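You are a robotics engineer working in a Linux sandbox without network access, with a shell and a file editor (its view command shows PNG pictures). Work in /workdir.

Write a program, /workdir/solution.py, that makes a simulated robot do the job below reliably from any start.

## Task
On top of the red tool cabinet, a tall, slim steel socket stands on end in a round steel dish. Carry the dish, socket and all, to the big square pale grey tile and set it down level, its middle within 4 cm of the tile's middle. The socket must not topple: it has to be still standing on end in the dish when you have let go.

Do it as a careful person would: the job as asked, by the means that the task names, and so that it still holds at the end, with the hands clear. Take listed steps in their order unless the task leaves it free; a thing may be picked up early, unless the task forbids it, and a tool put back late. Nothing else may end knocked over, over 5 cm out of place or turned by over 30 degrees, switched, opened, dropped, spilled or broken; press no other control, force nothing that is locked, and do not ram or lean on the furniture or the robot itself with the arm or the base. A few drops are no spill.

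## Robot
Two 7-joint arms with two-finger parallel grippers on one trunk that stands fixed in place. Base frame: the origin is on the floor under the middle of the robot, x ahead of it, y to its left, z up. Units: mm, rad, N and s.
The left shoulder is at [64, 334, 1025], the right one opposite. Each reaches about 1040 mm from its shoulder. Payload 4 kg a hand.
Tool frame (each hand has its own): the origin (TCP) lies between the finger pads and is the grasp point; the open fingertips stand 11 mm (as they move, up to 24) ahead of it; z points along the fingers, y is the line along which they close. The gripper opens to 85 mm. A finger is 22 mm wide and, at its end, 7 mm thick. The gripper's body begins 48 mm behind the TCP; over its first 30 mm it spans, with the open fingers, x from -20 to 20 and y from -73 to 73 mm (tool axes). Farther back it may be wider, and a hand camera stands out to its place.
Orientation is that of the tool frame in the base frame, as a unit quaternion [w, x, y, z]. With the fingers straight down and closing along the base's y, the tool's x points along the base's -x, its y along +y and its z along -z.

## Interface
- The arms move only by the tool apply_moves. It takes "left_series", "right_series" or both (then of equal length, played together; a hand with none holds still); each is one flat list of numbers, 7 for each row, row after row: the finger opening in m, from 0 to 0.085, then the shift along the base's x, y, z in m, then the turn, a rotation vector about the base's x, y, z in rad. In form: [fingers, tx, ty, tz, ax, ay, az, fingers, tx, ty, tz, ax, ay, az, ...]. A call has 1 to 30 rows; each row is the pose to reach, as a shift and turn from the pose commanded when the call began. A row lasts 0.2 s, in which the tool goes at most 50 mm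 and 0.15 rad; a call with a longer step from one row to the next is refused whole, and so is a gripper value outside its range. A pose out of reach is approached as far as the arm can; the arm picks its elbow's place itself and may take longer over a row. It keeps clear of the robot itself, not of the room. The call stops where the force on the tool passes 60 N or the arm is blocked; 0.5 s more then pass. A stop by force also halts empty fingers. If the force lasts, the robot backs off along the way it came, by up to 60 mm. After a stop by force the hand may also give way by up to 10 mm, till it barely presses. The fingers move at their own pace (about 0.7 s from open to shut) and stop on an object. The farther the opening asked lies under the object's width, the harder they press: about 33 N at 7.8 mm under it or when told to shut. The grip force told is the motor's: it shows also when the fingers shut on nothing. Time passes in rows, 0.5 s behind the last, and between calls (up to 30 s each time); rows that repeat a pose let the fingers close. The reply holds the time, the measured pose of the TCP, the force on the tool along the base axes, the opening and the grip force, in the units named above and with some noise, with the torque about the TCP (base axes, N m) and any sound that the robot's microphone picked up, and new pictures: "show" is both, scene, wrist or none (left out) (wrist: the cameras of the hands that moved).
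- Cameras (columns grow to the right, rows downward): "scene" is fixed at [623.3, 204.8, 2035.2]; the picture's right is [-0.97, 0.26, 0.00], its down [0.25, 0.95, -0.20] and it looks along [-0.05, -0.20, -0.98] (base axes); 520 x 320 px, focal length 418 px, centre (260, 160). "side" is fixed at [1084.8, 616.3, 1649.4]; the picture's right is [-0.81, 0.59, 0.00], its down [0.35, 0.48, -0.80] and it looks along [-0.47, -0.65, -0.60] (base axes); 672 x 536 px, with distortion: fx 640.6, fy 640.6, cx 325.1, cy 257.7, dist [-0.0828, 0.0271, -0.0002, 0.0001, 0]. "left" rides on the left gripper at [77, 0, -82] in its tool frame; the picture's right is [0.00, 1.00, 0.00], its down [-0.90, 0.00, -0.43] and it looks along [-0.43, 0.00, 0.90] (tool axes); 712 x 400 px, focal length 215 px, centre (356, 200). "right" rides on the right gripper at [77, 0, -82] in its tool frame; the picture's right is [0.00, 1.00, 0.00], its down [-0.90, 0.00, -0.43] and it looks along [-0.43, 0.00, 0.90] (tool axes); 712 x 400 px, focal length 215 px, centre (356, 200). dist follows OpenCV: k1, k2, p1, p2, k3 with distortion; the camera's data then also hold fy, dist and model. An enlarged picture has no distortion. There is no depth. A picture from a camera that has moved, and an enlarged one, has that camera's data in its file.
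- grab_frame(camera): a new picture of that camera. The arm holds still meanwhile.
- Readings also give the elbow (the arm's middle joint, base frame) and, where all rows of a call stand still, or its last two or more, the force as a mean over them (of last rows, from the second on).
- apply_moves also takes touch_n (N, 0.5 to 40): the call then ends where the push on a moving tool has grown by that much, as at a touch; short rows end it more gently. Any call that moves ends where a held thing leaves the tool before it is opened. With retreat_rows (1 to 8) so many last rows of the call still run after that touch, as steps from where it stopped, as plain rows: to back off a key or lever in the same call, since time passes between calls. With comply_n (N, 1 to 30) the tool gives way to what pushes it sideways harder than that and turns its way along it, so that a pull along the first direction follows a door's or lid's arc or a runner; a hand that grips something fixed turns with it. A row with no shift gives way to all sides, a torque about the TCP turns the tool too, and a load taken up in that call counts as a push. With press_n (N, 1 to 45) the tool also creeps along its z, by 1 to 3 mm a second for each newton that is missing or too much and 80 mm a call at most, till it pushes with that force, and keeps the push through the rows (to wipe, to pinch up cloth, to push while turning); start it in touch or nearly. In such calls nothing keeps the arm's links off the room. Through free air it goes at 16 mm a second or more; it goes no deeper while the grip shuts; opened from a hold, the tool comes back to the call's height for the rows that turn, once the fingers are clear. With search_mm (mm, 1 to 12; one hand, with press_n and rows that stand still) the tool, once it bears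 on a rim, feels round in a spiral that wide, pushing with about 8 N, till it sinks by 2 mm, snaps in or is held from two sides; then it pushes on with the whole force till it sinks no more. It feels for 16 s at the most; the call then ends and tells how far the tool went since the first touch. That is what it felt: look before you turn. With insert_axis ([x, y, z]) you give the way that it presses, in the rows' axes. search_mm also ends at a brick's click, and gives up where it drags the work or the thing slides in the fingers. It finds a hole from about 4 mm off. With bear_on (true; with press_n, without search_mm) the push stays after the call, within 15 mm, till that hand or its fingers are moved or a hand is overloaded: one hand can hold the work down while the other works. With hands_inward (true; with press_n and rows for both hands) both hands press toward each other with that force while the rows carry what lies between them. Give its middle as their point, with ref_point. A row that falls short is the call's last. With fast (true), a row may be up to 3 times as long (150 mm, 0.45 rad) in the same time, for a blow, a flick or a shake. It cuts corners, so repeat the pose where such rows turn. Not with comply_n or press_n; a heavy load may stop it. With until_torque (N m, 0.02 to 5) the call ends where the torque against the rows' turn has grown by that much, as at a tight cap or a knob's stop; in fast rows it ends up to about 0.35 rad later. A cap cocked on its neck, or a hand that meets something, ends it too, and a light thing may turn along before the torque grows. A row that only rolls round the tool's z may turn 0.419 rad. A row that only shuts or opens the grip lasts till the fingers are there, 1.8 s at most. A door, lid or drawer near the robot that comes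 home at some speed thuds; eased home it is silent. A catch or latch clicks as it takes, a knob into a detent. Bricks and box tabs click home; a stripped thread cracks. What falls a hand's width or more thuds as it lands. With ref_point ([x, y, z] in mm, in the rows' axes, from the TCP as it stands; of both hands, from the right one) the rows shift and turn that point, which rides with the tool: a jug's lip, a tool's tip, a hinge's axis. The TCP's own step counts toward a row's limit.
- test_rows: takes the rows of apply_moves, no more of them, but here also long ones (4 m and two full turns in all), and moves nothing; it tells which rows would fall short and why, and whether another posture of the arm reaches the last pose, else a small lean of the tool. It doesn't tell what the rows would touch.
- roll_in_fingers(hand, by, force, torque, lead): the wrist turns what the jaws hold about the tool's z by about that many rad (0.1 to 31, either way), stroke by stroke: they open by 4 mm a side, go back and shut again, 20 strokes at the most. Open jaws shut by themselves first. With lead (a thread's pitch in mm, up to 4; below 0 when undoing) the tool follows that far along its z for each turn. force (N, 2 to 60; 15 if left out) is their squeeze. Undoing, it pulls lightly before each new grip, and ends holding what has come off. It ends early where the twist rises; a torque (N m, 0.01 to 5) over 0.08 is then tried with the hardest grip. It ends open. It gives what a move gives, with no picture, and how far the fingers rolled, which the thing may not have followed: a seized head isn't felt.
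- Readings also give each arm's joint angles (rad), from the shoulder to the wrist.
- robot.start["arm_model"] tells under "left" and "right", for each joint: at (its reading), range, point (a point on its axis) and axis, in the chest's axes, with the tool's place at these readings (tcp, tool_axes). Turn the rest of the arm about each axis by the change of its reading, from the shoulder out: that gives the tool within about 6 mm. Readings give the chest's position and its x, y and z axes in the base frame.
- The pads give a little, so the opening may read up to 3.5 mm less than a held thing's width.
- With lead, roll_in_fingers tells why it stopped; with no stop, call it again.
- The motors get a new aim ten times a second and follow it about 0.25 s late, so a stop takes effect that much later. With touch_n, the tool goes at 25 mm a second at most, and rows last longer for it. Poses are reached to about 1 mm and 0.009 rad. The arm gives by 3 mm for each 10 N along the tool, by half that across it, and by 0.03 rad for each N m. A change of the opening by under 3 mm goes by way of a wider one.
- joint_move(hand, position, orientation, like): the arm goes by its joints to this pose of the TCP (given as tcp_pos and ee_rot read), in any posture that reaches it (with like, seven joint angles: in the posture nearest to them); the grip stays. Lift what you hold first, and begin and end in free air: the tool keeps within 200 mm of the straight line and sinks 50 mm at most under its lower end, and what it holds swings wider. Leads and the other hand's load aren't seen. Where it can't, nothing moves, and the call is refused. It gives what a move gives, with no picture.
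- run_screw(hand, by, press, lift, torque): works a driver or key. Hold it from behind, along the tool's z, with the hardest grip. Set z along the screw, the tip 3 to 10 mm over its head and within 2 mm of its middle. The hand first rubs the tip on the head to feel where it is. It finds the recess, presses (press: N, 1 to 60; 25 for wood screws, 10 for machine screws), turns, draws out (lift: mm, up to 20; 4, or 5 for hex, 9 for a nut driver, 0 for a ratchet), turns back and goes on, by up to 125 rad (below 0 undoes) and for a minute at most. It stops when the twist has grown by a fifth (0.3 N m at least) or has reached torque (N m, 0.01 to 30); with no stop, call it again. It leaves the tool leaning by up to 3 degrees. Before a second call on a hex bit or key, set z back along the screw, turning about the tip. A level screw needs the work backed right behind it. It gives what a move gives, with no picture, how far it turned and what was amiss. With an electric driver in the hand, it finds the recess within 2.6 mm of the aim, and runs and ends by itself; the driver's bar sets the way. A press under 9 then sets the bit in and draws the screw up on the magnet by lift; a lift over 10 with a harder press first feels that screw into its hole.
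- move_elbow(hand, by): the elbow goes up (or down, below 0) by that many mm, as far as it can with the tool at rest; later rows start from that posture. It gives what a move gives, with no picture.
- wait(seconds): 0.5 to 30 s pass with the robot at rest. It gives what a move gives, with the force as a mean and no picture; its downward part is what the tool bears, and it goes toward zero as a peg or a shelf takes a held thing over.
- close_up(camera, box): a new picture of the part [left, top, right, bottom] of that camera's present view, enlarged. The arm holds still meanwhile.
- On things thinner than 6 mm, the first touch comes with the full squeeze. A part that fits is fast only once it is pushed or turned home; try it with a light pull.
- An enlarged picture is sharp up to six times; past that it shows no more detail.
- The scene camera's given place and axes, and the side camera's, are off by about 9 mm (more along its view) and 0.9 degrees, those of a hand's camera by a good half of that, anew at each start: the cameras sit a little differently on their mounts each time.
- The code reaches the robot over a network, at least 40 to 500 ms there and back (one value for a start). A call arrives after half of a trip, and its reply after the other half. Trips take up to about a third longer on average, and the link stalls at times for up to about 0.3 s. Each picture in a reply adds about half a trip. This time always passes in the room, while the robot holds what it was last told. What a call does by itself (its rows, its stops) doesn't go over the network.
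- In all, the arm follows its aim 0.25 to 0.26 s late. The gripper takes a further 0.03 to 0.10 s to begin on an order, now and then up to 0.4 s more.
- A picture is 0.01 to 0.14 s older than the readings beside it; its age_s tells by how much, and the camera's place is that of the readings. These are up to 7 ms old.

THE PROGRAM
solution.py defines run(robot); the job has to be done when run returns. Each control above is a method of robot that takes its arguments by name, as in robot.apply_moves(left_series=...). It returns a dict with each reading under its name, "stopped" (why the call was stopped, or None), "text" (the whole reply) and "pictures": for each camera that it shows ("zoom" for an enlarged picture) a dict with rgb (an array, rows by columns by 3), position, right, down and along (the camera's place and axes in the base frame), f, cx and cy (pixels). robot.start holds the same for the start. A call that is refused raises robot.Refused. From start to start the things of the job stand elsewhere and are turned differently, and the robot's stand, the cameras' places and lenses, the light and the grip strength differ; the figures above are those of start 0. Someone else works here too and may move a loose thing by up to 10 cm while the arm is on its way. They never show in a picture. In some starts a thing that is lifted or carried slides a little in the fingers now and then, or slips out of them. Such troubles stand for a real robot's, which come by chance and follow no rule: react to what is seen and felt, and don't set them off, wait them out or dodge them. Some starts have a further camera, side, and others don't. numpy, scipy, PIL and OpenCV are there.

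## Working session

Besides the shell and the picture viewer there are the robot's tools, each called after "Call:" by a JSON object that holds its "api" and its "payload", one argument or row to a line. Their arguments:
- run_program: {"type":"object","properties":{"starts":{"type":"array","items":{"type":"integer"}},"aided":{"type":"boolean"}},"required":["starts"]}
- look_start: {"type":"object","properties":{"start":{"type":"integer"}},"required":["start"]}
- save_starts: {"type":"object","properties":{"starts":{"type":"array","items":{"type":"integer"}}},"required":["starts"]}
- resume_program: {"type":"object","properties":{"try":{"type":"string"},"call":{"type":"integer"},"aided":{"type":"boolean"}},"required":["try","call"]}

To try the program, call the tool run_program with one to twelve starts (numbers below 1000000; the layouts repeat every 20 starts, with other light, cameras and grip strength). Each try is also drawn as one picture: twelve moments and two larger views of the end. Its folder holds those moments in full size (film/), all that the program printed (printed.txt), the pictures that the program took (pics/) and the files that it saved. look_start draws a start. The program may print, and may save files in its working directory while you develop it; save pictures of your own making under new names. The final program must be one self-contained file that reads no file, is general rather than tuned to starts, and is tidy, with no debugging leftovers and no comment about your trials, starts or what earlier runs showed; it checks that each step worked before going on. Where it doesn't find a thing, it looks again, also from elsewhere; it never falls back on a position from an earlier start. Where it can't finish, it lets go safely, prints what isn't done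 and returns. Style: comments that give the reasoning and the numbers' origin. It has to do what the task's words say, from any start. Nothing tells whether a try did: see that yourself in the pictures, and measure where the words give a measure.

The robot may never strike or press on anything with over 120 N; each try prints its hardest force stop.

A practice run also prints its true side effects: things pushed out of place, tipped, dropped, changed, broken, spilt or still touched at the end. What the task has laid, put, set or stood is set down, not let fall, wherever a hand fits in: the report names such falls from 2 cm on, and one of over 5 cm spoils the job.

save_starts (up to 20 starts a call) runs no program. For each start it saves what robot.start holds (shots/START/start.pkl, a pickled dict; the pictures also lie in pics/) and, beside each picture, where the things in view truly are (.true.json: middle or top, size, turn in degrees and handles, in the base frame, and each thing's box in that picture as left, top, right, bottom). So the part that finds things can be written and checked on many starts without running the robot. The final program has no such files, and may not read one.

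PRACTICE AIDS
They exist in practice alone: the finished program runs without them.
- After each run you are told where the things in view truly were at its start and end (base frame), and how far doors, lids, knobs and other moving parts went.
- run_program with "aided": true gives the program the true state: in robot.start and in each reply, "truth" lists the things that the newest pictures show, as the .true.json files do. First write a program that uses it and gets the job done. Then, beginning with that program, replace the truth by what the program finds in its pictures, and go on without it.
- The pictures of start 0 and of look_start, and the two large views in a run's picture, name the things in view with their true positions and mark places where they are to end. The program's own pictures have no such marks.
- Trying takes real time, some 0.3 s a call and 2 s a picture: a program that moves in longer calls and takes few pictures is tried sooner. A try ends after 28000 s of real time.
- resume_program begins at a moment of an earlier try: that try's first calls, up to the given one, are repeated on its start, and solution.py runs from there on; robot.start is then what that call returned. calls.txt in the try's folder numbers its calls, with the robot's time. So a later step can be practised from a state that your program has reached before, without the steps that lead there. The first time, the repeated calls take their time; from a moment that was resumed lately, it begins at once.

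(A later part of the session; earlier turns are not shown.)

View /tmp/m_scene0.png

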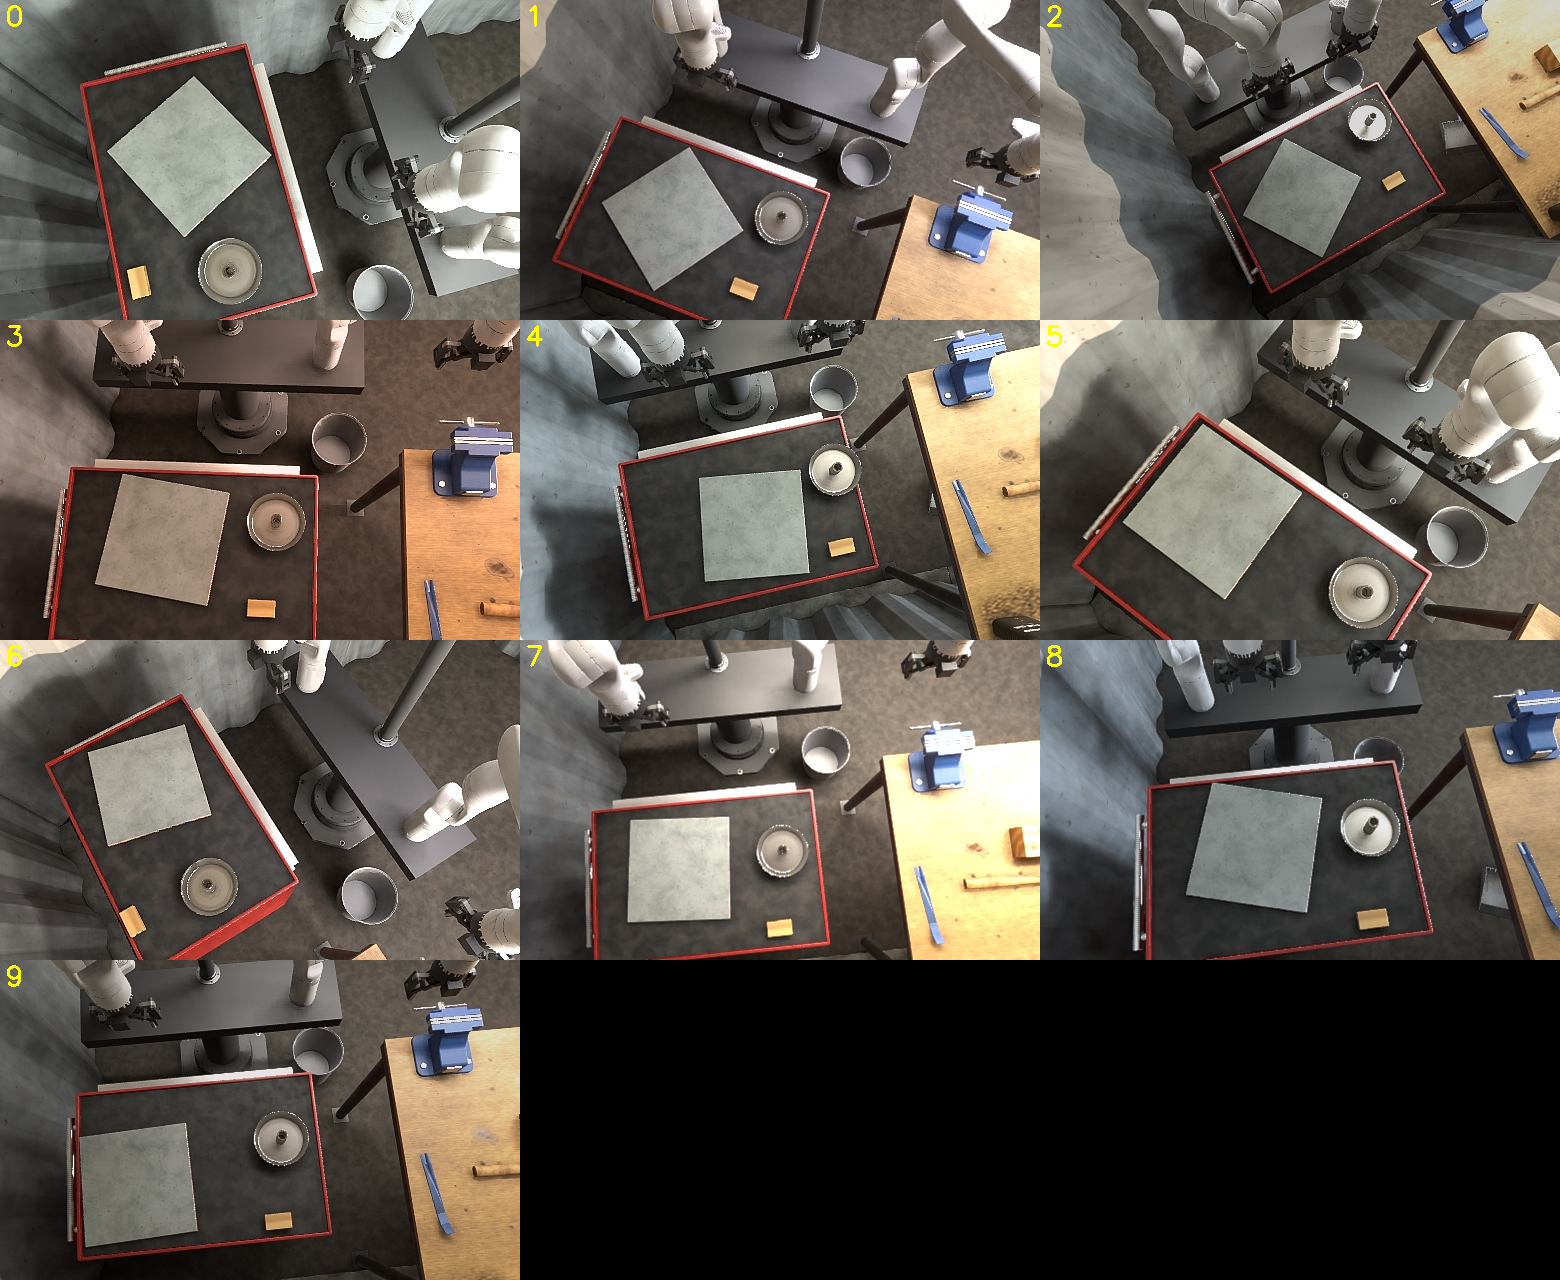

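View /tmp/m_scene1.png

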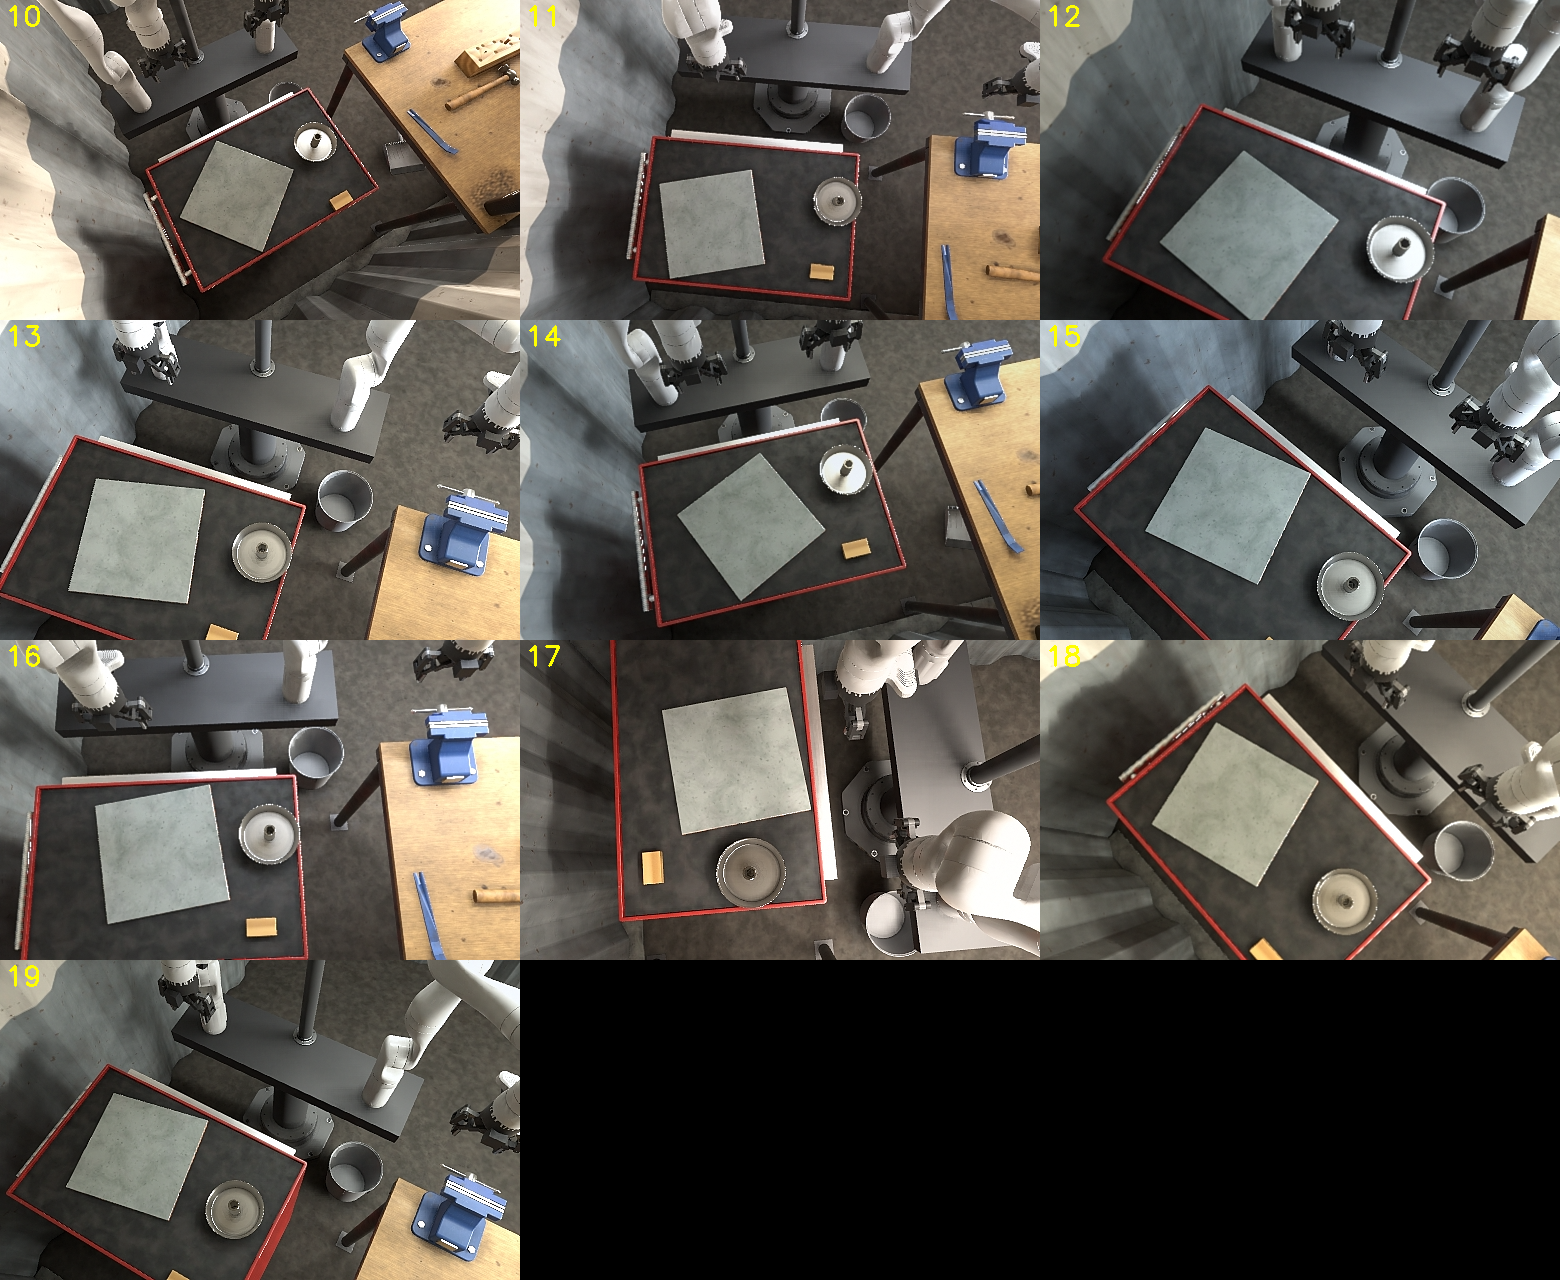

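```bash
cd /workdir; cat > solution.py <<'EOF'
import numpy as np, pickle
from scipy.spatial.transform import Rotation as Rot
def R_of(q): return Rot.from_quat([q[1],q[2],q[3],q[0]]).as_matrix()
def q_of(R):
    x,y,z,w=Rot.from_matrix(R).as_quat(); return [w,x,y,z]
def run(robot):
    st=robot.start
    print(st['truth'])
    T={t['name']:t for t in st['truth']} if isinstance(st['truth'],list) else None
    log=[]
    r=robot.close_up(camera='side',box=[320,350,456,470]); log.append(r); print(r['text'])
    r=robot.close_up(camera='scene',box=[190,230,270,310]); log.append(r)
    d=np.array([707,230,1002.])
    cur={'p':np.array(st['left_tcp_pos']),'R':R_of(st['left_ee_rot'])}
    def go(p,R,show='wrist'):
        dp=(np.array(p)-cur['p'])/1000; rv=Rot.from_matrix(R@cur['R'].T).as_rotvec()
        n=int(max(np.linalg.norm(dp)/0.03,np.linalg.norm(rv)/0.12))+1
        rows=[]
        for k in range(1,n+1): rows+= [0.085,*(dp*k/n),*(rv*k/n)]
        print(robot.test_rows(left_series=rows)['text'])
        r=robot.apply_moves(left_series=rows,show=show)
        print(r['text']); cur['p']=np.array(p,float); cur['R']=R; log.append(r)
        return r
    R0=cur['R']
    Ry=lambda a:Rot.from_euler('y',a,degrees=True).as_matrix()
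    go(d+[0,0,200],R0)
    go(d+[-20,0,100],R0)
    go(d+[-150,0,70],Ry(-30)@R0)
    go(d+[-150,0,25],Ry(-55)@R0)
    r=robot.close_up(camera='left',box=[256,130,456,330]); log.append(r)
    r=robot.close_up(camera='side',box=[320,250,556,470]); log.append(r)
    pickle.dump(log,open('log.pkl','wb'))
EOF
```

```text
(no output)
```

Call:
{"api": "run_program", "payload": {
  "starts": [0],
  "aided": true
}}

```text
start 0: the program ran to its end; ended at 12 s after 12 calls; force stops 0; side effects: none; picture: runs/002_start0/film.png
truly, at the start (base frame, mm): steel parts dish middle [707.0, 230.0, 981.0], turned -90.0 degrees; glazed floor tile middle [740.0, -80.0, 964.0], turned 119.0 degrees; deep socket middle [707.0, 230.0, 1011.0], turned -90.0 degrees
truly, at the end (base frame, mm): steel parts dish middle [707.0, 230.0, 981.0], turned -90.0 degrees; glazed floor tile middle [740.0, -80.0, 964.0], turned 119.0 degrees; deep socket middle [707.0, 230.0, 1011.0], turned -90.0 degrees; top tool cabinet drawer middle [644.0, 0.0, 852.0], slid to 0.0 (shut 0.0, open 375.0); second tool cabinet drawer middle [644.0, 0.0, 726.0], slid to 0.0 (shut 0.0, open 375.0)
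truly, parts that move: top tool cabinet drawer slides from 0 (shut) to 375 (open) mm: 0 at the start, 0 to 0 on the way, 0 at the end; second tool cabinet drawer slides from 0 (shut) to 375 (open) mm: 0 at the start, 0 to 0 on the way, 0 at the end
109]
chest position: [0.2, -0.0, 1024.9]
chest axes: [[1.0, 0.0, 0.0], [0.0, 1.0, 0.0], [0.0, 0.0, 1.0]]
every row is in reach
time_s: 6.1
left_tcp_pos: [554.0, 213.5, 1100.9]
left_ee_rot: [0.002, 0.0, 1.0, 0.001]
left_contact_force: [0.2, -0.6, 0.5]
left_torque: [0.01, 0.0, 0.0]
left_grip_width: 85.0
left_finger_force: 0.1
left_joint angles: [0.168, 0.48, -0.113, 1.054, 0.054, 1.606, 2.875]
left_elbow: [253.5, 303.5, 1396.9]
right_tcp_pos: [356.8, -119.0, 1229.0]
right_ee_rot: [0.0, 0.0, 1.0, 0.0]
right_contact_force: [-0.2, 0.5, 0.1]
right_torque: [0.02, 0.02, 0.04]
right_grip_width: 85.2
right_finger_force: 0.0
right_joint angles: [0.552, 0.159, -0.082, 1.096, 0.014, 1.888, 2.513]
right_elbow: [118.8, -298.8, 1441.6]
left joints allow a turn about the tool's z of: [0.175, -6.283]
chest position: [0.2, -0.0, 1024.9]
chest axes: [[1.0, 0.0, 0.0], [0.0, 1.0, 0.0], [0.0, 0.0, 1.0]]
every row is in reach
time_s: 8.4
left_tcp_pos: [423.2, 212.6, 1071.7]
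left_ee_rot: [0.26, 0.0, 0.965, 0.001]
left_contact_force: [0.0, 0.0, 0.1]
left_torque: [0.02, -0.04, -0.03]
left_grip_width: 85.0
left_finger_force: 0.1
left_joint angles: [0.185, -0.138, -0.278, 2.033, 0.278, 0.784, 2.52]
left_elbow: [3.0, 347.5, 1441.4]
right_tcp_pos: [356.9, -119.0, 1229.1]
right_ee_rot: [0.0, 0.0, 1.0, 0.0]
right_contact_force: [-0.7, 0.9, -0.4]
right_torque: [0.0, 0.0, -0.01]
right_grip_width: 85.2
right_finger_force: 0.1
right_joint angles: [0.552, 0.159, -0.082, 1.096, 0.014, 1.888, 2.513]
right_elbow: [118.8, -298.8, 1441.6]
left joints allow a turn about the tool's z of: [0.524, -6.283]
chest position: [0.2, 0.1, 1024.9]
chest axes: [[1.0, 0.0001, 0.0], [-0.0001, 1.0, 0.0], [0.0, 0.0, 1.0]]
every row is in reach
time_s: 11.1
left_tcp_pos: [424.1, 212.6, 1027.2]
left_ee_rot: [0.465, 0.0, 0.885, 0.002]
left_contact_force: [-0.2, -0.2, 0.9]
left_torque: [-0.04, 0.01, -0.01]
left_grip_width: 85.0
left_finger_force: 0.1
left_joint angles: [-0.929, -0.569, -1.105, 2.517, 1.173, -0.213, 1.504]
left_elbow: [-88.0, 149.8, 1376.3]
right_tcp_pos: [356.8, -119.1, 1229.1]
right_ee_rot: [0.0, 0.0, 1.0, 0.0]
right_contact_force: [0.1, 0.7, 0.3]
right_torque: [0.01, 0.01, -0.02]
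right_grip_width: 85.2
right_finger_force: 0.0
right_joint angles: [0.552, 0.159, -0.082, 1.096, 0.014, 1.888, 2.513]
right_elbow: [118.8, -298.8, 1441.6]
left joints allow a turn about the tool's z of: [0.873, -6.283]
chest position: [0.2, -0.1, 1024.9]
chest axes: [[1.0, 0.0, 0.0], [0.0, 1.0, 0.0001], [0.0, -0.0001, 1.0]]
```

```bash
cd /workdir; ls -R runs/002_start0 | head -60; head -c 3500 runs/002_start0/printed.txt; cat runs/002_start0/calls.txt | cut -c1-250
```

```text
runs/002_start0:
calls.txt
film
film.png
log.pkl
pics
printed.txt
solution.py

runs/002_start0/film:
00_0s.png
01_0s.png
02_6s.png
03_6s.png
04_6s.png
05_6s.png
06_11s.png
07_11s.png
08_11s.png
09_11s.png
10_12s.png
11_12s.png

runs/002_start0/pics:
000_left.json
000_left.png
000_right.json
000_right.png
000_scene.json
000_scene.png
000_side.json
000_side.png
001_zoom.json
001_zoom.png
002_zoom.json
002_zoom.png
004_left.json
004_left.png
006_left.json
006_left.png
009_left.json
009_left.png
011_left.json
011_left.png
013_zoom.json
013_zoom.png
014_zoom.json
014_zoom.png
[{'name': 'steel parts dish', 'centre': [707.0, 230.0, 981.0], 'size': [150.0, 146.0, 42.0], 'yaw': -90.0, 'tilt': 0, 'foot_top_z': [960.0, 1002.0]}, {'name': 'glazed floor tile', 'centre': [740.0, -80.0, 964.0], 'size': [300.0, 300.0, 9.0], 'yaw': 119.0, 'tilt': 0, 'foot_top_z': [960.0, 969.0]}, {'name': 'deep socket', 'centre': [707.0, 230.0, 1011.0], 'size': [28.0, 28.0, 74.0], 'yaw': -90.0, 'tilt': 0, 'foot_top_z': [974.0, 1048.0]}]
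4.39 times; it has an f, cx and cy of its own
left hand would fall short: row 9, 10, 11, 12, 13 (row 9: joint 6 at its end (1 is at the shoulder); short by 17.0 mm and 0.0 rad; no clear posture reaches the last pose from here; it does with the tool turned by [0.0, -0.524, 0.0] rad about the base axes)
time_s: 4.1
left_tcp_pos: [574.2, 214.4, 1201.7]
left_ee_rot: [0.002, 0.0, 1.0, 0.0]
left_contact_force: [0.9, -0.1, -0.1]
left_torque: [-0.01, -0.01, 0.01]
left_grip_width: 85.0
left_finger_force: 0.0
left_joint angles: [0.218, 0.63, -0.002, 0.456, 0.002, 2.053, 2.922]
left_elbow: [301.6, 281.4, 1366.8]
left hand out of reach, approached as far as the arm can: row 9 (row 9: joint 6 at its end (1 is at the shoulder); short by 17.0 mm and 0.0 rad)
right_tcp_pos: [356.8, -119.0, 1229.1]
right_ee_rot: [0.0, 0.0, 1.0, 0.0]
right_contact_force: [0.5, -0.1, -0.6]
right_torque: [-0.02, 0.01, 0.0]
right_grip_width: 85.2
right_finger_force: 0.0
right_joint angles: [0.552, 0.159, -0.082, 1.096, 0.014, 1.888, 2.513]
right_elbow: [118.8, -298.8, 1441.6]
left joints allow a turn about the tool's z of: [0.175, -6.109]
chest position: [0.2, -0.0, 1024.9]
chest axes: [[1.0, 0.0, 0.0], [0.0, 1.0, 0.0], [0.0, 0.0, 1.0]]
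every row is in reach
time_s: 6.1
left_tcp_pos: [554.0, 213.5, 1100.9]
left_ee_rot: [0.002, 0.0, 1.0, 0.001]
left_contact_force: [0.2, -0.6, 0.5]
left_torque: [0.01, 0.0, 0.0]
left_grip_width: 85.0
left_finger_force: 0.1
left_joint angles: [0.168, 0.48, -0.113, 1.054, 0.054, 1.606, 2.875]
left_elbow: [253.5, 303.5, 1396.9]
right_tcp_pos: [356.8, -119.0, 1229.0]
right_ee_rot: [0.0, 0.0, 1.0, 0.0]
right_contact_force: [-0.2, 0.5, 0.1]
right_torque: [0.02, 0.02, 0.04]
right_grip_width: 85.2
right_finger_force: 0.0
right_joint angles: [0.552, 0.159, -0.082, 1.096, 0.014, 1.888, 2.513]
right_elbow: [118.8, -298.8, 1441.6]
left joints allow a turn about the tool's z of: [0.175, -6.283]
chest position: [0.2, -0.0, 1024.9]
chest axes: [[1.0, 0.0, 0.0], [0.0, 1.0, 0.0], [0.0, 0.0, 1.0]]
every row is in reach
time_s: 8.4
left_tcp_pos: [423.2, 212.6, 1071.7]
left_ee_rot: [0.26, 0.0, 0.965, 0.001]
left_contact_force: [0.0, 0.0, 0.1]
left_torque: [0.02, -0.04, -0.03]
left_grip_width: 85.0
left_finger_force: 0.1
left_joint angles: [0.185, -0.138, -0.278, 2.033, 0.278, 0.784, 2.52]
left_elbow: [3.0, 347.5, 1441.4]
right_tcp_pos: [356.9, -119.0, 1229.1]
right_ee_rot: [0.0, 0.0, 1.0, 0.0]
right_contact_force: [-0.7, 0.9, -0.4]
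right_torque: [0.0, 0.0, -0.01]
right_grip_width: 85.2
right_finger_force: 0.1
right_joint angles: [0.552, 0.159, -0.082, 1.096, 0.014, 1.888, 2.513]
right_elbow: [118.8, -298.8, 1441.6]
left joints allow a turn about the tool's z of: [0.524, -6.283]
chest position: [0.2, 0.1, 1024.9]
chest axes: [[1.0, 0.0001, 0.0], [-0.0001, 1.0, 0.0], [0.0, 0.0, 1.0]]
every row is in reach
time_s: 11.1
left_tcp_pos: [424.1, 212.6, 1027.2]
left_ee_rot: [0.465, 0.0, 0.885, 0.002]
left_contact_force: [-0.2, -0.2, 0.9]
left_torque: [-0.04, 0.01, -0.01]
left_grip_width: 85.0
left_finger_force: 0.1
left_joint angles: [-0.91 0.2 s close_up
2 0.6 s close_up
3 1.1 s test_rows
4 4.1 s apply_moves
5 4.5 s test_rows
6 6.1 s apply_moves
7 6.5 s test_rows
8 8.4 s apply_moves
9 8.8 s test_rows
10 11.1 s apply_moves
11 11.6 s close_up
12 12.2 s close_up
```

View /workdir/runs/002_start0/film.png

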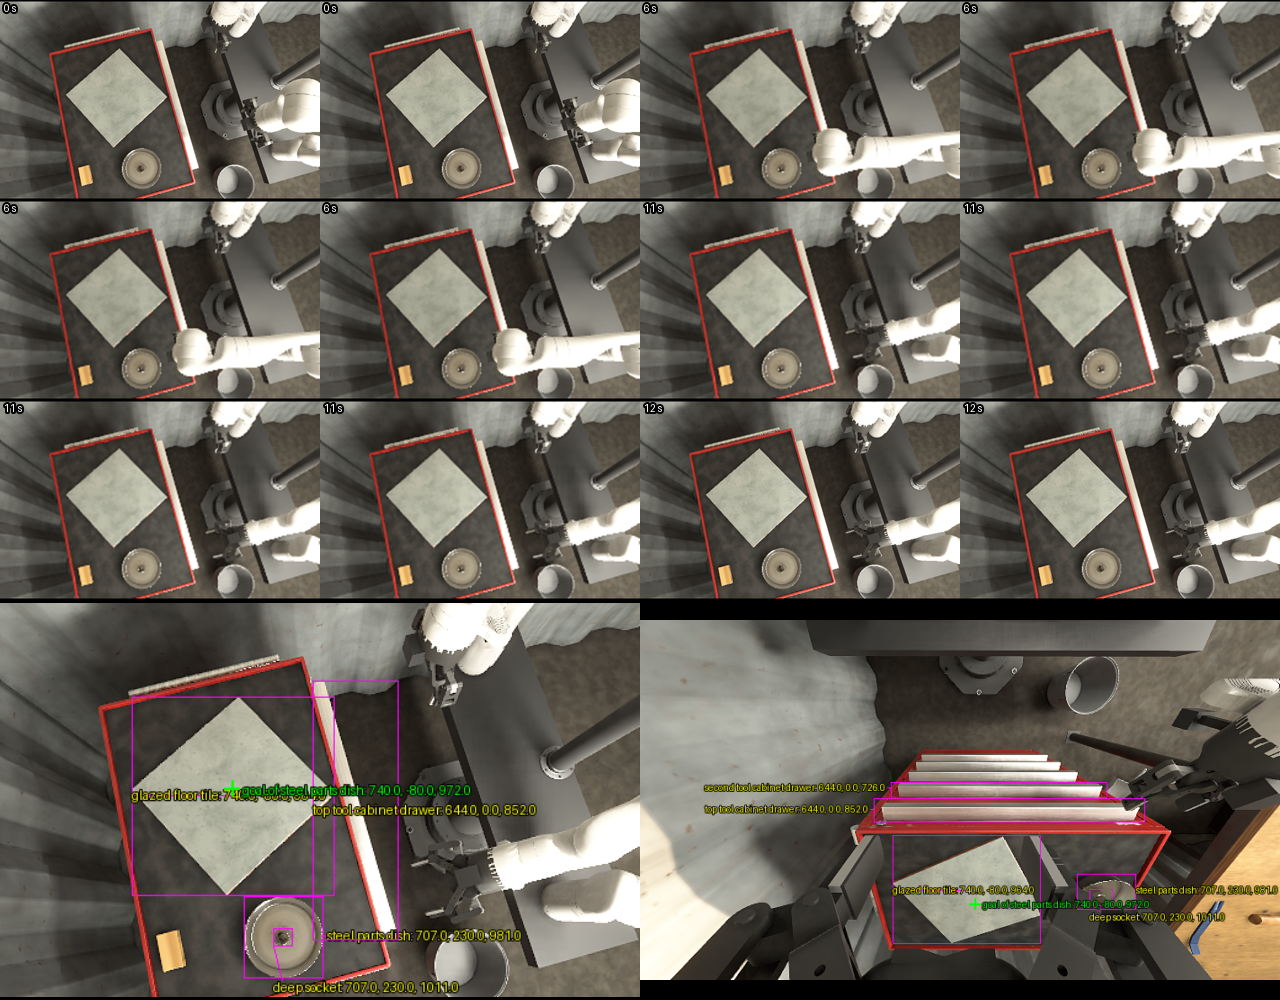

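```bash
cd /workdir; python3 -c "
import cv2, numpy as np
ims=[cv2.imread(f'runs/002_start0/pics/{n}.png') for n in ['001_zoom','002_zoom','013_zoom','011_left']]
print([i.shape for i in ims])
ims=[cv2.resize(i,(int(i.shape[1]*480/i.shape[0]),480)) for i in ims]
a=np.hstack(ims[:2]); b=np.hstack(ims[2:]); w=max(a.shape[1],b.shape[1])
pad=lambda x:np.pad(x,((0,0),(0,w-x.shape[1]),(0,0)))
cv2.imwrite('/tmp/a.png',np.vstack([pad(a),pad(b)]))
"; cat runs/002_start0/pics/001_zoom.json
```

```text
[(538, 672, 3), (320, 520, 3), (400, 712, 3), (400, 712, 3)]
{"position": [1084.8, 616.3, 1649.4], "right": [-0.8084, 0.5887, 0.0], "down": [0.3528, 0.4845, -0.8005], "along": [-0.4712, -0.6471, -0.5994], "f": 2811.4, "cx": 56.2, "cy": -405.9, "age_s": 0.074}
```

View /tmp/a.png

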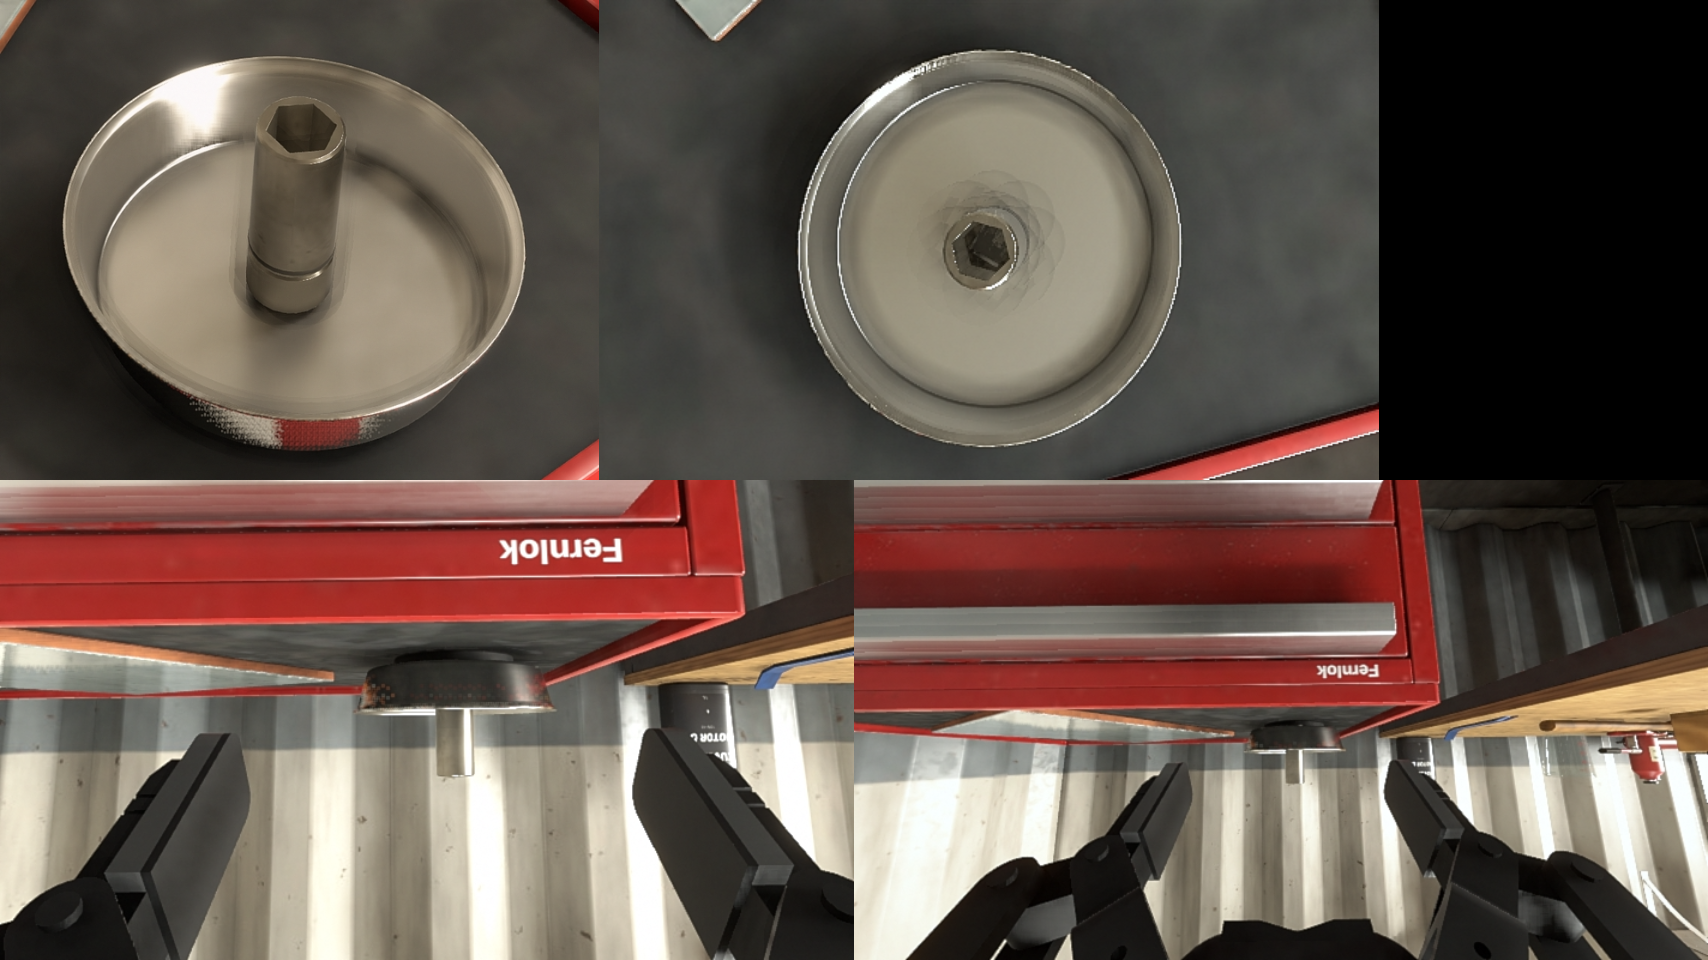

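```bash
mkdir -p /workdir/dev; cd /workdir; cat > dev/lib.py <<'EOF'
import numpy as np, pickle
from scipy.spatial.transform import Rotation as Rot
def R_of(q): return Rot.from_quat([q[1],q[2],q[3],q[0]]).as_matrix()
def q_of(R):
    x,y,z,w=Rot.from_matrix(R).as_quat(); return [w,x,y,z]
def unit(v): return np.array(v,float)/np.linalg.norm(v)
UP=np.array([0,0,1.])
def grasp_frame(az,side,lean,slant):
    """az: heading of the lean (deg); side=+1: grasp on the dish's left as seen along the heading"""
    a,l,s=np.radians([az,lean,slant])
    t=np.array([np.cos(a),np.sin(a),0]); rad=side*np.cross(UP,t)
    n=rad*np.cos(s)-UP*np.sin(s); dn=-(UP*np.cos(s)+rad*np.sin(s))
    z=dn*np.cos(l)+t*np.sin(l); x=t*np.cos(l)-dn*np.sin(l); y=np.cross(z,x)
    return np.column_stack([x,y,z]),t,rad,dn
class Arm:
    def __init__(s,robot,hand):
        s.robot=robot; s.h=hand; s.last=robot.start; s.g=85.; s.log=[]
    @property
    def p(s): return np.array(s.last[s.h+'_tcp_pos'])
    @property
    def R(s): return R_of(s.last[s.h+'_ee_rot'])
    def rep(s,tag):
        r=s.last;h=s.h
        print(tag,'t',r['time_s'],'p',r[h+'_tcp_pos'],'F',r[h+'_contact_force'],'T',r[h+'_torque'],'w',r[h+'_grip_width'],r[h+'_finger_force'],'stop',r['stopped'],'J',r[h+'_joint angles'])
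        extra=[l for l in r['text'].split('\n') if not l.startswith(('time_s','left_','right_','chest','left joints','right joints'))]
        if extra: print('    ',extra)
        for t in r.get('truth',[]):
            if t['name'] in('steel parts dish','deep socket'): print('      ',t['name'],t['centre'],t['yaw'],t['tilt'],t['foot_top_z'])
    def go(s,p=None,R=None,g=None,v=150,w=0.6,hold=0,tag='',**kw):
        p=s.p if p is None else np.array(p,float); R=s.R if R is None else R
        if g is not None: s.g=g
        dp=p-s.p; rv=Rot.from_matrix(R@s.R.T).as_rotvec()
        n=int(np.ceil(max(np.linalg.norm(dp)/v,np.linalg.norm(rv)/w,0.2)/0.2))
        n=min(n,30-hold)
        u=np.arange(1,n+1)/n
        if np.linalg.norm(rv)/n<0.09 and np.linalg.norm(dp)/n<30: u=(1-np.cos(np.pi*u))/2
        u=np.r_[u,np.ones(hold)]
        rows=[]
        for k in u: rows+=[s.g/1000,*(dp*k/1000),*(rv*k)]
        s.last=s.robot.apply_moves(**{s.h+'_series':[float(x) for x in rows]},**kw); s.log.append(s.last); s.rep(tag)
        return s.last
EOF
cat dev/lib.py > solution.py; cat >> solution.py <<'EOF'
def run(robot):
    T={t['name']:t for t in robot.start['truth']}
    d=np.array(T['steel parts dish']['centre']); d[2]=1002
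    A=Arm(robot,'left')
    R0=A.R
    Rz=lambda a:Rot.from_euler('z',a,degrees=True).as_matrix()
    A.go(A.p+[60,0,-20],Rz(100)@R0,tag='turn')
    first=True
    for az,lean,slant in [(-25,35,12),(-25,35,0),(-25,35,22)]:
        R,t,rad,dn=grasp_frame(az,1,lean,slant)
        l=np.radians(lean)
        low=24*np.cos(l)+11*np.sin(l); ahead=24*np.sin(l)-11*np.cos(l)
        mid=d+rad*69+[0,0,-14]
        P=mid+dn*(10-low)-t*ahead
        A.go(P+[0,0,100],R,g=40,tag='hover',show='both')
        A.go(P,v=40,tag='down',touch_n=3,show='both')
        A.go(g=20,hold=2,tag='c20')
        A.go(g=10,hold=2,tag='c10')
        A.go(g=0,hold=4,tag='c0',show='both')
        A.go(A.p+[0,0,10],v=10,hold=4,tag='lift10',show='both')
        A.go(A.p+[0,0,10],v=10,hold=4,tag='lift20',show='both')
        robot.close_up(camera='side',box=[290,290,490,470])
        A.last=robot.wait(seconds=5); A.rep('wait')
        A.go(hold=4,tag='held',show='both')
        A.go(A.p+[0,0,-20],v=10,hold=4,tag='lower',show='both')
        A.go(g=10,hold=2,tag='o10')
        r=A.go(g=40,hold=2,tag='o40',show='both')
        A.go(A.p+[0,0,80],v=60,tag='up')
        for q in r['truth']:
            if q['name']=='steel parts dish': d[:2]=q['centre'][:2]
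    pickle.dump(A.log,open('log.pkl','wb'))
EOF
```

```text
(no output)
```

Call:
{"api": "run_program", "payload": {
  "starts": [0],
  "aided": true
}}

```text
start 0: the program ran to its end; ended at 116 s after 43 calls; force stops 0; side effects: none; picture: runs/003_start0/film.png
truly, at the start (base frame, mm): steel parts dish middle [707.0, 230.0, 981.0], turned -90.0 degrees; glazed floor tile middle [740.0, -80.0, 964.0], turned 119.0 degrees; deep socket middle [707.0, 230.0, 1011.0], turned -90.0 degrees
truly, at the end (base frame, mm): steel parts dish middle [719.0, 238.0, 981.0], turned -81.0 degrees; glazed floor tile middle [740.0, -80.0, 964.0], turned 119.0 degrees; deep socket middle [718.0, 236.0, 1011.0], turned -81.0 degrees; wood offcut middle [927.0, 200.0, 970.0], turned -90.0 degrees; top tool cabinet drawer middle [644.0, 0.0, 852.0], slid to 0.0 (shut 0.0, open 375.0); blue nail bar middle [897.0, 647.0, 954.0], turned 6.0 degrees
truly, parts that move: top tool cabinet drawer slides from 0 (shut) to 375 (open) mm: 0 at the start, 0 to 0 on the way, 0 at the end; second tool cabinet drawer slides from 0 (shut) to 375 (open) mm: 0 at the start, 0 to 0 on the way, 0 at the end
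 0.763, 0.494, 1.164, -1.082, 1.246, 1.018]
       steel parts dish [719.0, 237.0, 983.0] -81.0 3 [957.0, 1009.0]
       deep socket [719.0, 237.0, 1013.0] -81.0 3 [975.0, 1051.0]
lift10 t 94.8 p [745.1, 306.9, 1012.8] F [0.0, -0.2, -3.3] T [0.27, -0.12, 0.0] w 4.7 30.2 stop None J [0.014, 0.757, 0.524, 1.152, -1.094, 1.272, 1.004]
       steel parts dish [719.0, 238.0, 992.0] -81.0 2 [968.0, 1016.0]
       deep socket [719.0, 238.0, 1022.0] -81.0 2 [984.0, 1060.0]
lift20 t 97.6 p [744.9, 307.0, 1022.7] F [-0.4, -0.3, -4.9] T [0.32, -0.15, 0.03] w 4.7 30.2 stop None J [0.012, 0.749, 0.525, 1.133, -1.086, 1.288, 0.983]
       steel parts dish [719.0, 239.0, 1002.0] -81.0 2 [978.0, 1026.0]
       deep socket [718.0, 238.0, 1032.0] -81.0 2 [994.0, 1070.0]
wait t 104.1 p [744.9, 307.0, 1022.8] F [-0.2, 0.2, -4.4] T [0.28, -0.09, -0.02] w 4.7 30.8 stop None J [0.012, 0.749, 0.525, 1.133, -1.086, 1.288, 0.983]
       steel parts dish [719.0, 239.0, 1002.0] -81.0 2 [978.0, 1026.0]
       deep socket [718.0, 238.0, 1032.0] -81.0 2 [995.0, 1070.0]
held t 105.9 p [744.9, 307.0, 1022.8] F [0.4, -0.2, -3.6] T [0.27, -0.12, 0.01] w 4.7 30.4 stop None J [0.012, 0.749, 0.525, 1.133, -1.086, 1.288, 0.983]
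       steel parts dish [719.0, 239.0, 1002.0] -81.0 2 [978.0, 1026.0]
       deep socket [718.0, 238.0, 1032.0] -81.0 2 [995.0, 1070.0]
lower t 109.8 p [745.5, 306.3, 1003.6] F [0.0, -0.4, -4.5] T [0.26, -0.08, 0.01] w 4.7 30.4 stop None J [0.01, 0.764, 0.511, 1.166, -1.096, 1.253, 1.019]
       steel parts dish [719.0, 238.0, 983.0] -81.0 2 [959.0, 1007.0]
       deep socket [719.0, 237.0, 1013.0] -81.0 2 [975.0, 1051.0]
o10 t 111.6 p [745.5, 306.3, 1003.7] F [0.3, 0.2, -0.6] T [-0.02, -0.01, 0.01] w 9.9 0.2 stop None J [0.01, 0.764, 0.511, 1.166, -1.096, 1.255, 1.019]
       steel parts dish [719.0, 238.0, 981.0] -81.0 0 [960.0, 1002.0]
       deep socket [718.0, 236.0, 1011.0] -81.0 0 [974.0, 1048.0]
o40 t 113.4 p [745.5, 306.3, 1003.5] F [0.4, -0.2, 0.8] T [-0.01, -0.01, -0.03] w 40.0 0.0 stop None J [0.01, 0.764, 0.511, 1.166, -1.096, 1.253, 1.019]
       steel parts dish [719.0, 238.0, 981.0] -81.0 0 [960.0, 1002.0]
       deep socket [718.0, 236.0, 1011.0] -81.0 0 [974.0, 1048.0]
up t 115.9 p [744.7, 306.6, 1083.5] F [0.2, 0.2, 0.5] T [0.01, -0.03, -0.02] w 40.0 0.1 stop None J [-0.009, 0.712, 0.522, 0.995, -1.031, 1.389, 0.848]
       steel parts dish [719.0, 238.0, 981.0] -81.0 0 [960.0, 1002.0]
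       deep socket [718.0, 236.0, 1011.0] -81.0 0 [974.0, 1048.0]
```

```bash
cd /workdir; sed 's/ J \[.*//' runs/003_start0/printed.txt | grep -v 'deep socket' | cut -c1-220 | head -75; ls runs/003_start0/pics/*.png | xargs -n1 basename | tr '\n' ' '
```

```text
turn t 3.7 p [388.7, 183.0, 1185.3] F [1.0, -0.1, -0.2] T [-0.01, 0.0, 0.01] w 85.0 0.0 stop None
       steel parts dish [707.0, 230.0, 981.0] -90.0 0 [960.0, 1002.0]
hover t 7.1 p [732.3, 297.4, 1104.0] F [-0.9, -0.8, -0.3] T [0.04, -0.02, 0.03] w 40.5 0.0 stop None
       steel parts dish [707.0, 230.0, 981.0] -90.0 0 [960.0, 1002.0]
down t 12.5 p [734.3, 297.6, 1002.5] F [0.1, -0.3, 0.3] T [0.01, 0.01, 0.03] w 40.5 0.0 stop None
       steel parts dish [707.0, 230.0, 981.0] -90.0 0 [960.0, 1002.0]
c20 t 14.3 p [734.3, 297.9, 1002.5] F [0.6, 0.0, -0.4] T [0.04, 0.02, 0.0] w 19.5 0.1 stop None
       steel parts dish [707.0, 230.0, 981.0] -90.0 0 [960.0, 1002.0]
c10 t 16.0 p [733.9, 297.1, 1002.8] F [-1.5, -2.0, 1.1] T [-0.06, -0.02, -0.06] w 9.9 1.2 stop None
       steel parts dish [707.0, 230.0, 981.0] -90.0 0 [960.0, 1002.0]
c0 t 18.0 p [733.5, 297.7, 1003.5] F [-2.8, -2.2, -0.1] T [-0.33, 0.02, -0.28] w 6.7 33.0 stop None
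       steel parts dish [709.0, 230.0, 981.0] -88.0 0 [960.0, 1003.0]
lift10 t 20.8 p [734.4, 297.6, 1012.3] F [-1.1, -2.2, -1.2] T [-0.09, 0.13, -0.09] w 6.0 32.2 stop None
       steel parts dish [711.0, 231.0, 984.0] -88.0 5 [955.0, 1013.0]
lift20 t 23.7 p [734.5, 298.2, 1022.5] F [0.4, -0.2, -5.0] T [0.29, -0.13, -0.01] w 6.0 32.3 stop None
       steel parts dish [711.0, 233.0, 992.0] -88.0 6 [960.0, 1025.0]
wait t 30.1 p [734.5, 298.1, 1022.6] F [-0.1, 0.4, -3.7] T [0.26, -0.09, -0.02] w 6.0 31.9 stop None
       steel parts dish [711.0, 233.0, 992.0] -88.0 7 [960.0, 1025.0]
held t 31.9 p [734.5, 298.1, 1022.6] F [0.1, 0.2, -4.5] T [0.28, -0.1, 0.02] w 6.0 32.1 stop None
       steel parts dish [711.0, 233.0, 992.0] -88.0 7 [960.0, 1025.0]
lower t 35.8 p [735.3, 301.4, 1007.6] F [0.9, 4.5, 2.9] T [-0.28, 0.14, -0.08] w 6.4 32.7 stop None
       steel parts dish [712.0, 234.0, 983.0] -87.0 2 [958.0, 1007.0]
o10 t 38.7 p [735.4, 301.4, 1009.5] F [1.1, 1.9, 0.6] T [0.02, -0.02, 0.0] w 10.4 1.4 stop None
       steel parts dish [712.0, 234.0, 981.0] -87.0 0 [960.0, 1002.0]
o40 t 40.5 p [735.1, 300.5, 1009.4] F [0.5, 1.3, 0.3] T [0.01, 0.01, -0.01] w 40.2 0.1 stop None
       steel parts dish [712.0, 234.0, 981.0] -87.0 0 [960.0, 1002.0]
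up t 43.0 p [733.9, 298.1, 1082.8] F [-0.4, 0.4, 0.6] T [-0.04, -0.04, 0.0] w 40.2 0.1 stop None
       steel parts dish [712.0, 234.0, 981.0] -87.0 0 [960.0, 1002.0]
hover t 44.2 p [737.2, 298.6, 1103.3] F [-0.1, 0.3, -0.5] T [-0.04, 0.01, -0.03] w 40.2 0.0 stop None
       steel parts dish [712.0, 234.0, 981.0] -87.0 0 [960.0, 1002.0]
down t 49.5 p [736.9, 298.2, 1004.6] F [-0.4, -0.1, 0.4] T [-0.01, 0.0, 0.03] w 40.2 0.0 stop None
       steel parts dish [712.0, 234.0, 981.0] -87.0 0 [960.0, 1002.0]
c20 t 51.4 p [736.9, 298.3, 1004.8] F [-0.2, 0.5, -0.1] T [0.04, 0.03, 0.0] w 20.5 0.1 stop None
       steel parts dish [712.0, 234.0, 981.0] -87.0 0 [960.0, 1002.0]
c10 t 52.9 p [737.0, 298.5, 1004.9] F [-0.2, 0.2, -0.4] T [0.02, 0.0, 0.02] w 10.8 1.1 stop None
       steel parts dish [712.0, 234.0, 981.0] -87.0 0 [960.0, 1002.0]
c0 t 54.9 p [736.8, 297.8, 1008.5] F [-0.4, 1.1, 3.5] T [-0.52, 0.26, -0.08] w 9.8 25.0 stop None
       steel parts dish [712.0, 233.0, 982.0] -87.0 2 [958.0, 1006.0]
lift10 t 57.8 p [735.7, 296.1, 1014.6] F [-2.0, -1.9, 1.5] T [-0.32, 0.23, -0.24] w 8.4 21.6 stop None
       steel parts dish [711.0, 232.0, 984.0] -87.0 5 [955.0, 1014.0]
lift20 t 60.6 p [737.0, 298.5, 1024.5] F [-1.0, -0.5, -2.1] T [-0.09, 0.08, -0.13] w 6.3 15.9 stop None
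       steel parts dish [716.0, 235.0, 988.0] -84.0 10 [950.0, 1026.0]
wait t 67.0 p [737.1, 298.7, 1024.7] F [-0.7, -0.1, -1.0] T [-0.04, 0.03, -0.05] w 6.3 15.9 stop None
       steel parts dish [716.0, 235.0, 988.0] -84.0 10 [950.0, 1026.0]
held t 68.8 p [737.1, 298.7, 1024.7] F [-1.0, -0.1, -1.8] T [-0.07, 0.03, -0.07] w 6.3 16.1 stop None
       steel parts dish [716.0, 235.0, 988.0] -84.0 10 [950.0, 1026.0]
lower t 72.7 p [737.8, 304.1, 1010.6] F [1.5, 5.5, 6.6] T [-0.5, 0.2, -0.05] w 9.0 23.6 stop None
       steel parts dish [717.0, 238.0, 983.0] -84.0 3 [957.0, 1009.0]
o10 t 75.2 p [737.8, 304.4, 1012.9] F [1.5, 2.2, -1.0] T [0.04, 0.0, 0.0] w 10.5 1.5 stop None
       steel parts dish [717.0, 238.0, 981.0] -83.0 0 [960.0, 1003.0]
o40 t 76.8 p [737.6, 303.2, 1012.8] F [-0.4, -0.3, -0.5] T [-0.03, -0.01, -0.02] w 40.4 0.1 stop None
       steel parts dish [717.0, 237.0, 981.0] -83.0 0 [960.0, 1002.0]
up t 79.3 p [736.4, 298.2, 1085.7] F [-0.3, 0.6, 0.2] T [0.02, 0.0, -0.01] w 40.4 0.0 stop None
       steel parts dish [717.0, 237.0, 981.0] -83.0 0 [960.0, 1002.0]
hover t 81.1 p [744.1, 307.7, 1101.8] F [-0.2, 0.3, 0.6] T [-0.01, -0.04, 0.01] w 40.4 0.1 stop None
       steel parts dish [717.0, 237.0, 981.0] -83.0 0 [960.0, 1002.0]
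down t 86.4 p [745.6, 306.2, 1002.6] F [0.7, -0.2, -0.2] T [0.0, 0.0, 0.01] w 40.4 0.1 stop None
       steel parts dish [717.0, 237.0, 981.0] -83.0 0 [960.0, 1002.0]
c20 t 88.3 p [745.6, 306.2, 1002.9] F [-0.2, -0.2, -0.1] T [0.0, 0.01, 0.0] w 20.6 0.0 stop None
       steel parts dish [717.0, 237.0, 981.0] -83.0 0 [960.0, 1002.0]
c10 t 89.9 p [745.6, 306.2, 1002.9] F [0.9, 0.5, 0.0] T [0.01, 0.03, 0.01] w 10.4 0.1 stop None
       steel parts dish [717.0, 237.0, 981.0] -83.0 0 [960.0, 1002.0]
c0 t 91.9 p [745.4, 305.8, 1002.5] F [-2.3, -2.4, 0.4] T [0.15, -0.05, -0.06] w 4.4 30.2 stop None
       steel parts dish [719.0, 237.0, 983.0] -81.0 3 [957.0, 1009.0]
lift10 t 94.8 p [745.1, 306.9, 1012.8] F [0.0, -0.2, -3.3] T [0.27, -0.12, 0.0] w 4.7 30.2 stop None
       steel parts dish [719.0, 238.0, 992.0] -81.0 2 [968.0, 1016.0]
lift20 t 97.6 p [744.9, 307.0, 1022.7] F [-0.4, -0.3, -4.9] T [0.32, -0.15, 0.03] w 4.7 30.2 stop None
       steel parts dish [719.0, 239.0, 1002.0] -81.0 2 [978.0, 1026.0]
wait t 104.1 p [744.9, 307.0, 1022.8] F [-0.2, 0.2, -4.4] T [0.28, -0.09, -0.02] w 4.7 30.8 stop None
       steel parts dish [719.0, 239.0, 1002.0] -81.0 2 [978.0, 1026.0]
held t 105.9 p [744.9, 307.0, 1022.8] F [0.4, -0.2, -3.6] T [0.27, -0.12, 0.01] w 4.7 30.4 stop None
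       steel parts dish [719.0, 239.0, 1002.0] -81.0 2 [978.0, 1026.0]
lower t 109.8 p [745.5, 306.3, 1003.6] F [0.0, -0.4, -4.5] T [0.26, -0.08, 0.01] w 4.7 30.4 stop None
       steel parts dish [719.0, 238.0, 983.0] -81.0 2 [959.0, 1007.0]
o10 t 111.6 p [745.5, 306.3, 1003.7] F [0.3, 0.2, -0.6] T [-0.02, -0.01, 0.01] w 9.9 0.2 stop None
000_left.png 000_right.png 000_scene.png 000_side.png 002_left.png 002_scene.png 003_left.png 003_scene.png 006_left.png 006_scene.png 007_left.png 007_scene.png 008_left.png 008_scene.png 009_zoom.png 012_left.png 012_scene.png 013_left.png 013_scene.png 015_left.png 015_scene.png 017_left.png 017_scene.png 018_left.png 018_scene.png 021_left.png 021_scene.png 022_left.png 022_scene.png 023_left.png 023_scene.png 024_zoom.png 027_left.png 027_scene.png 028_left.png 028_scene.png 030_left.png 030_scene.png 032_left.png 032_scene.png 033_left.png 033_scene.png 036_left.png 036_scene.png 037_left.png 037_scene.png 038_left.png 038_scene.png 039_zoom.png 042_left.png 042_scene.png 043_left.png 043_scene.png 045_left.png 045_scene.png 
```

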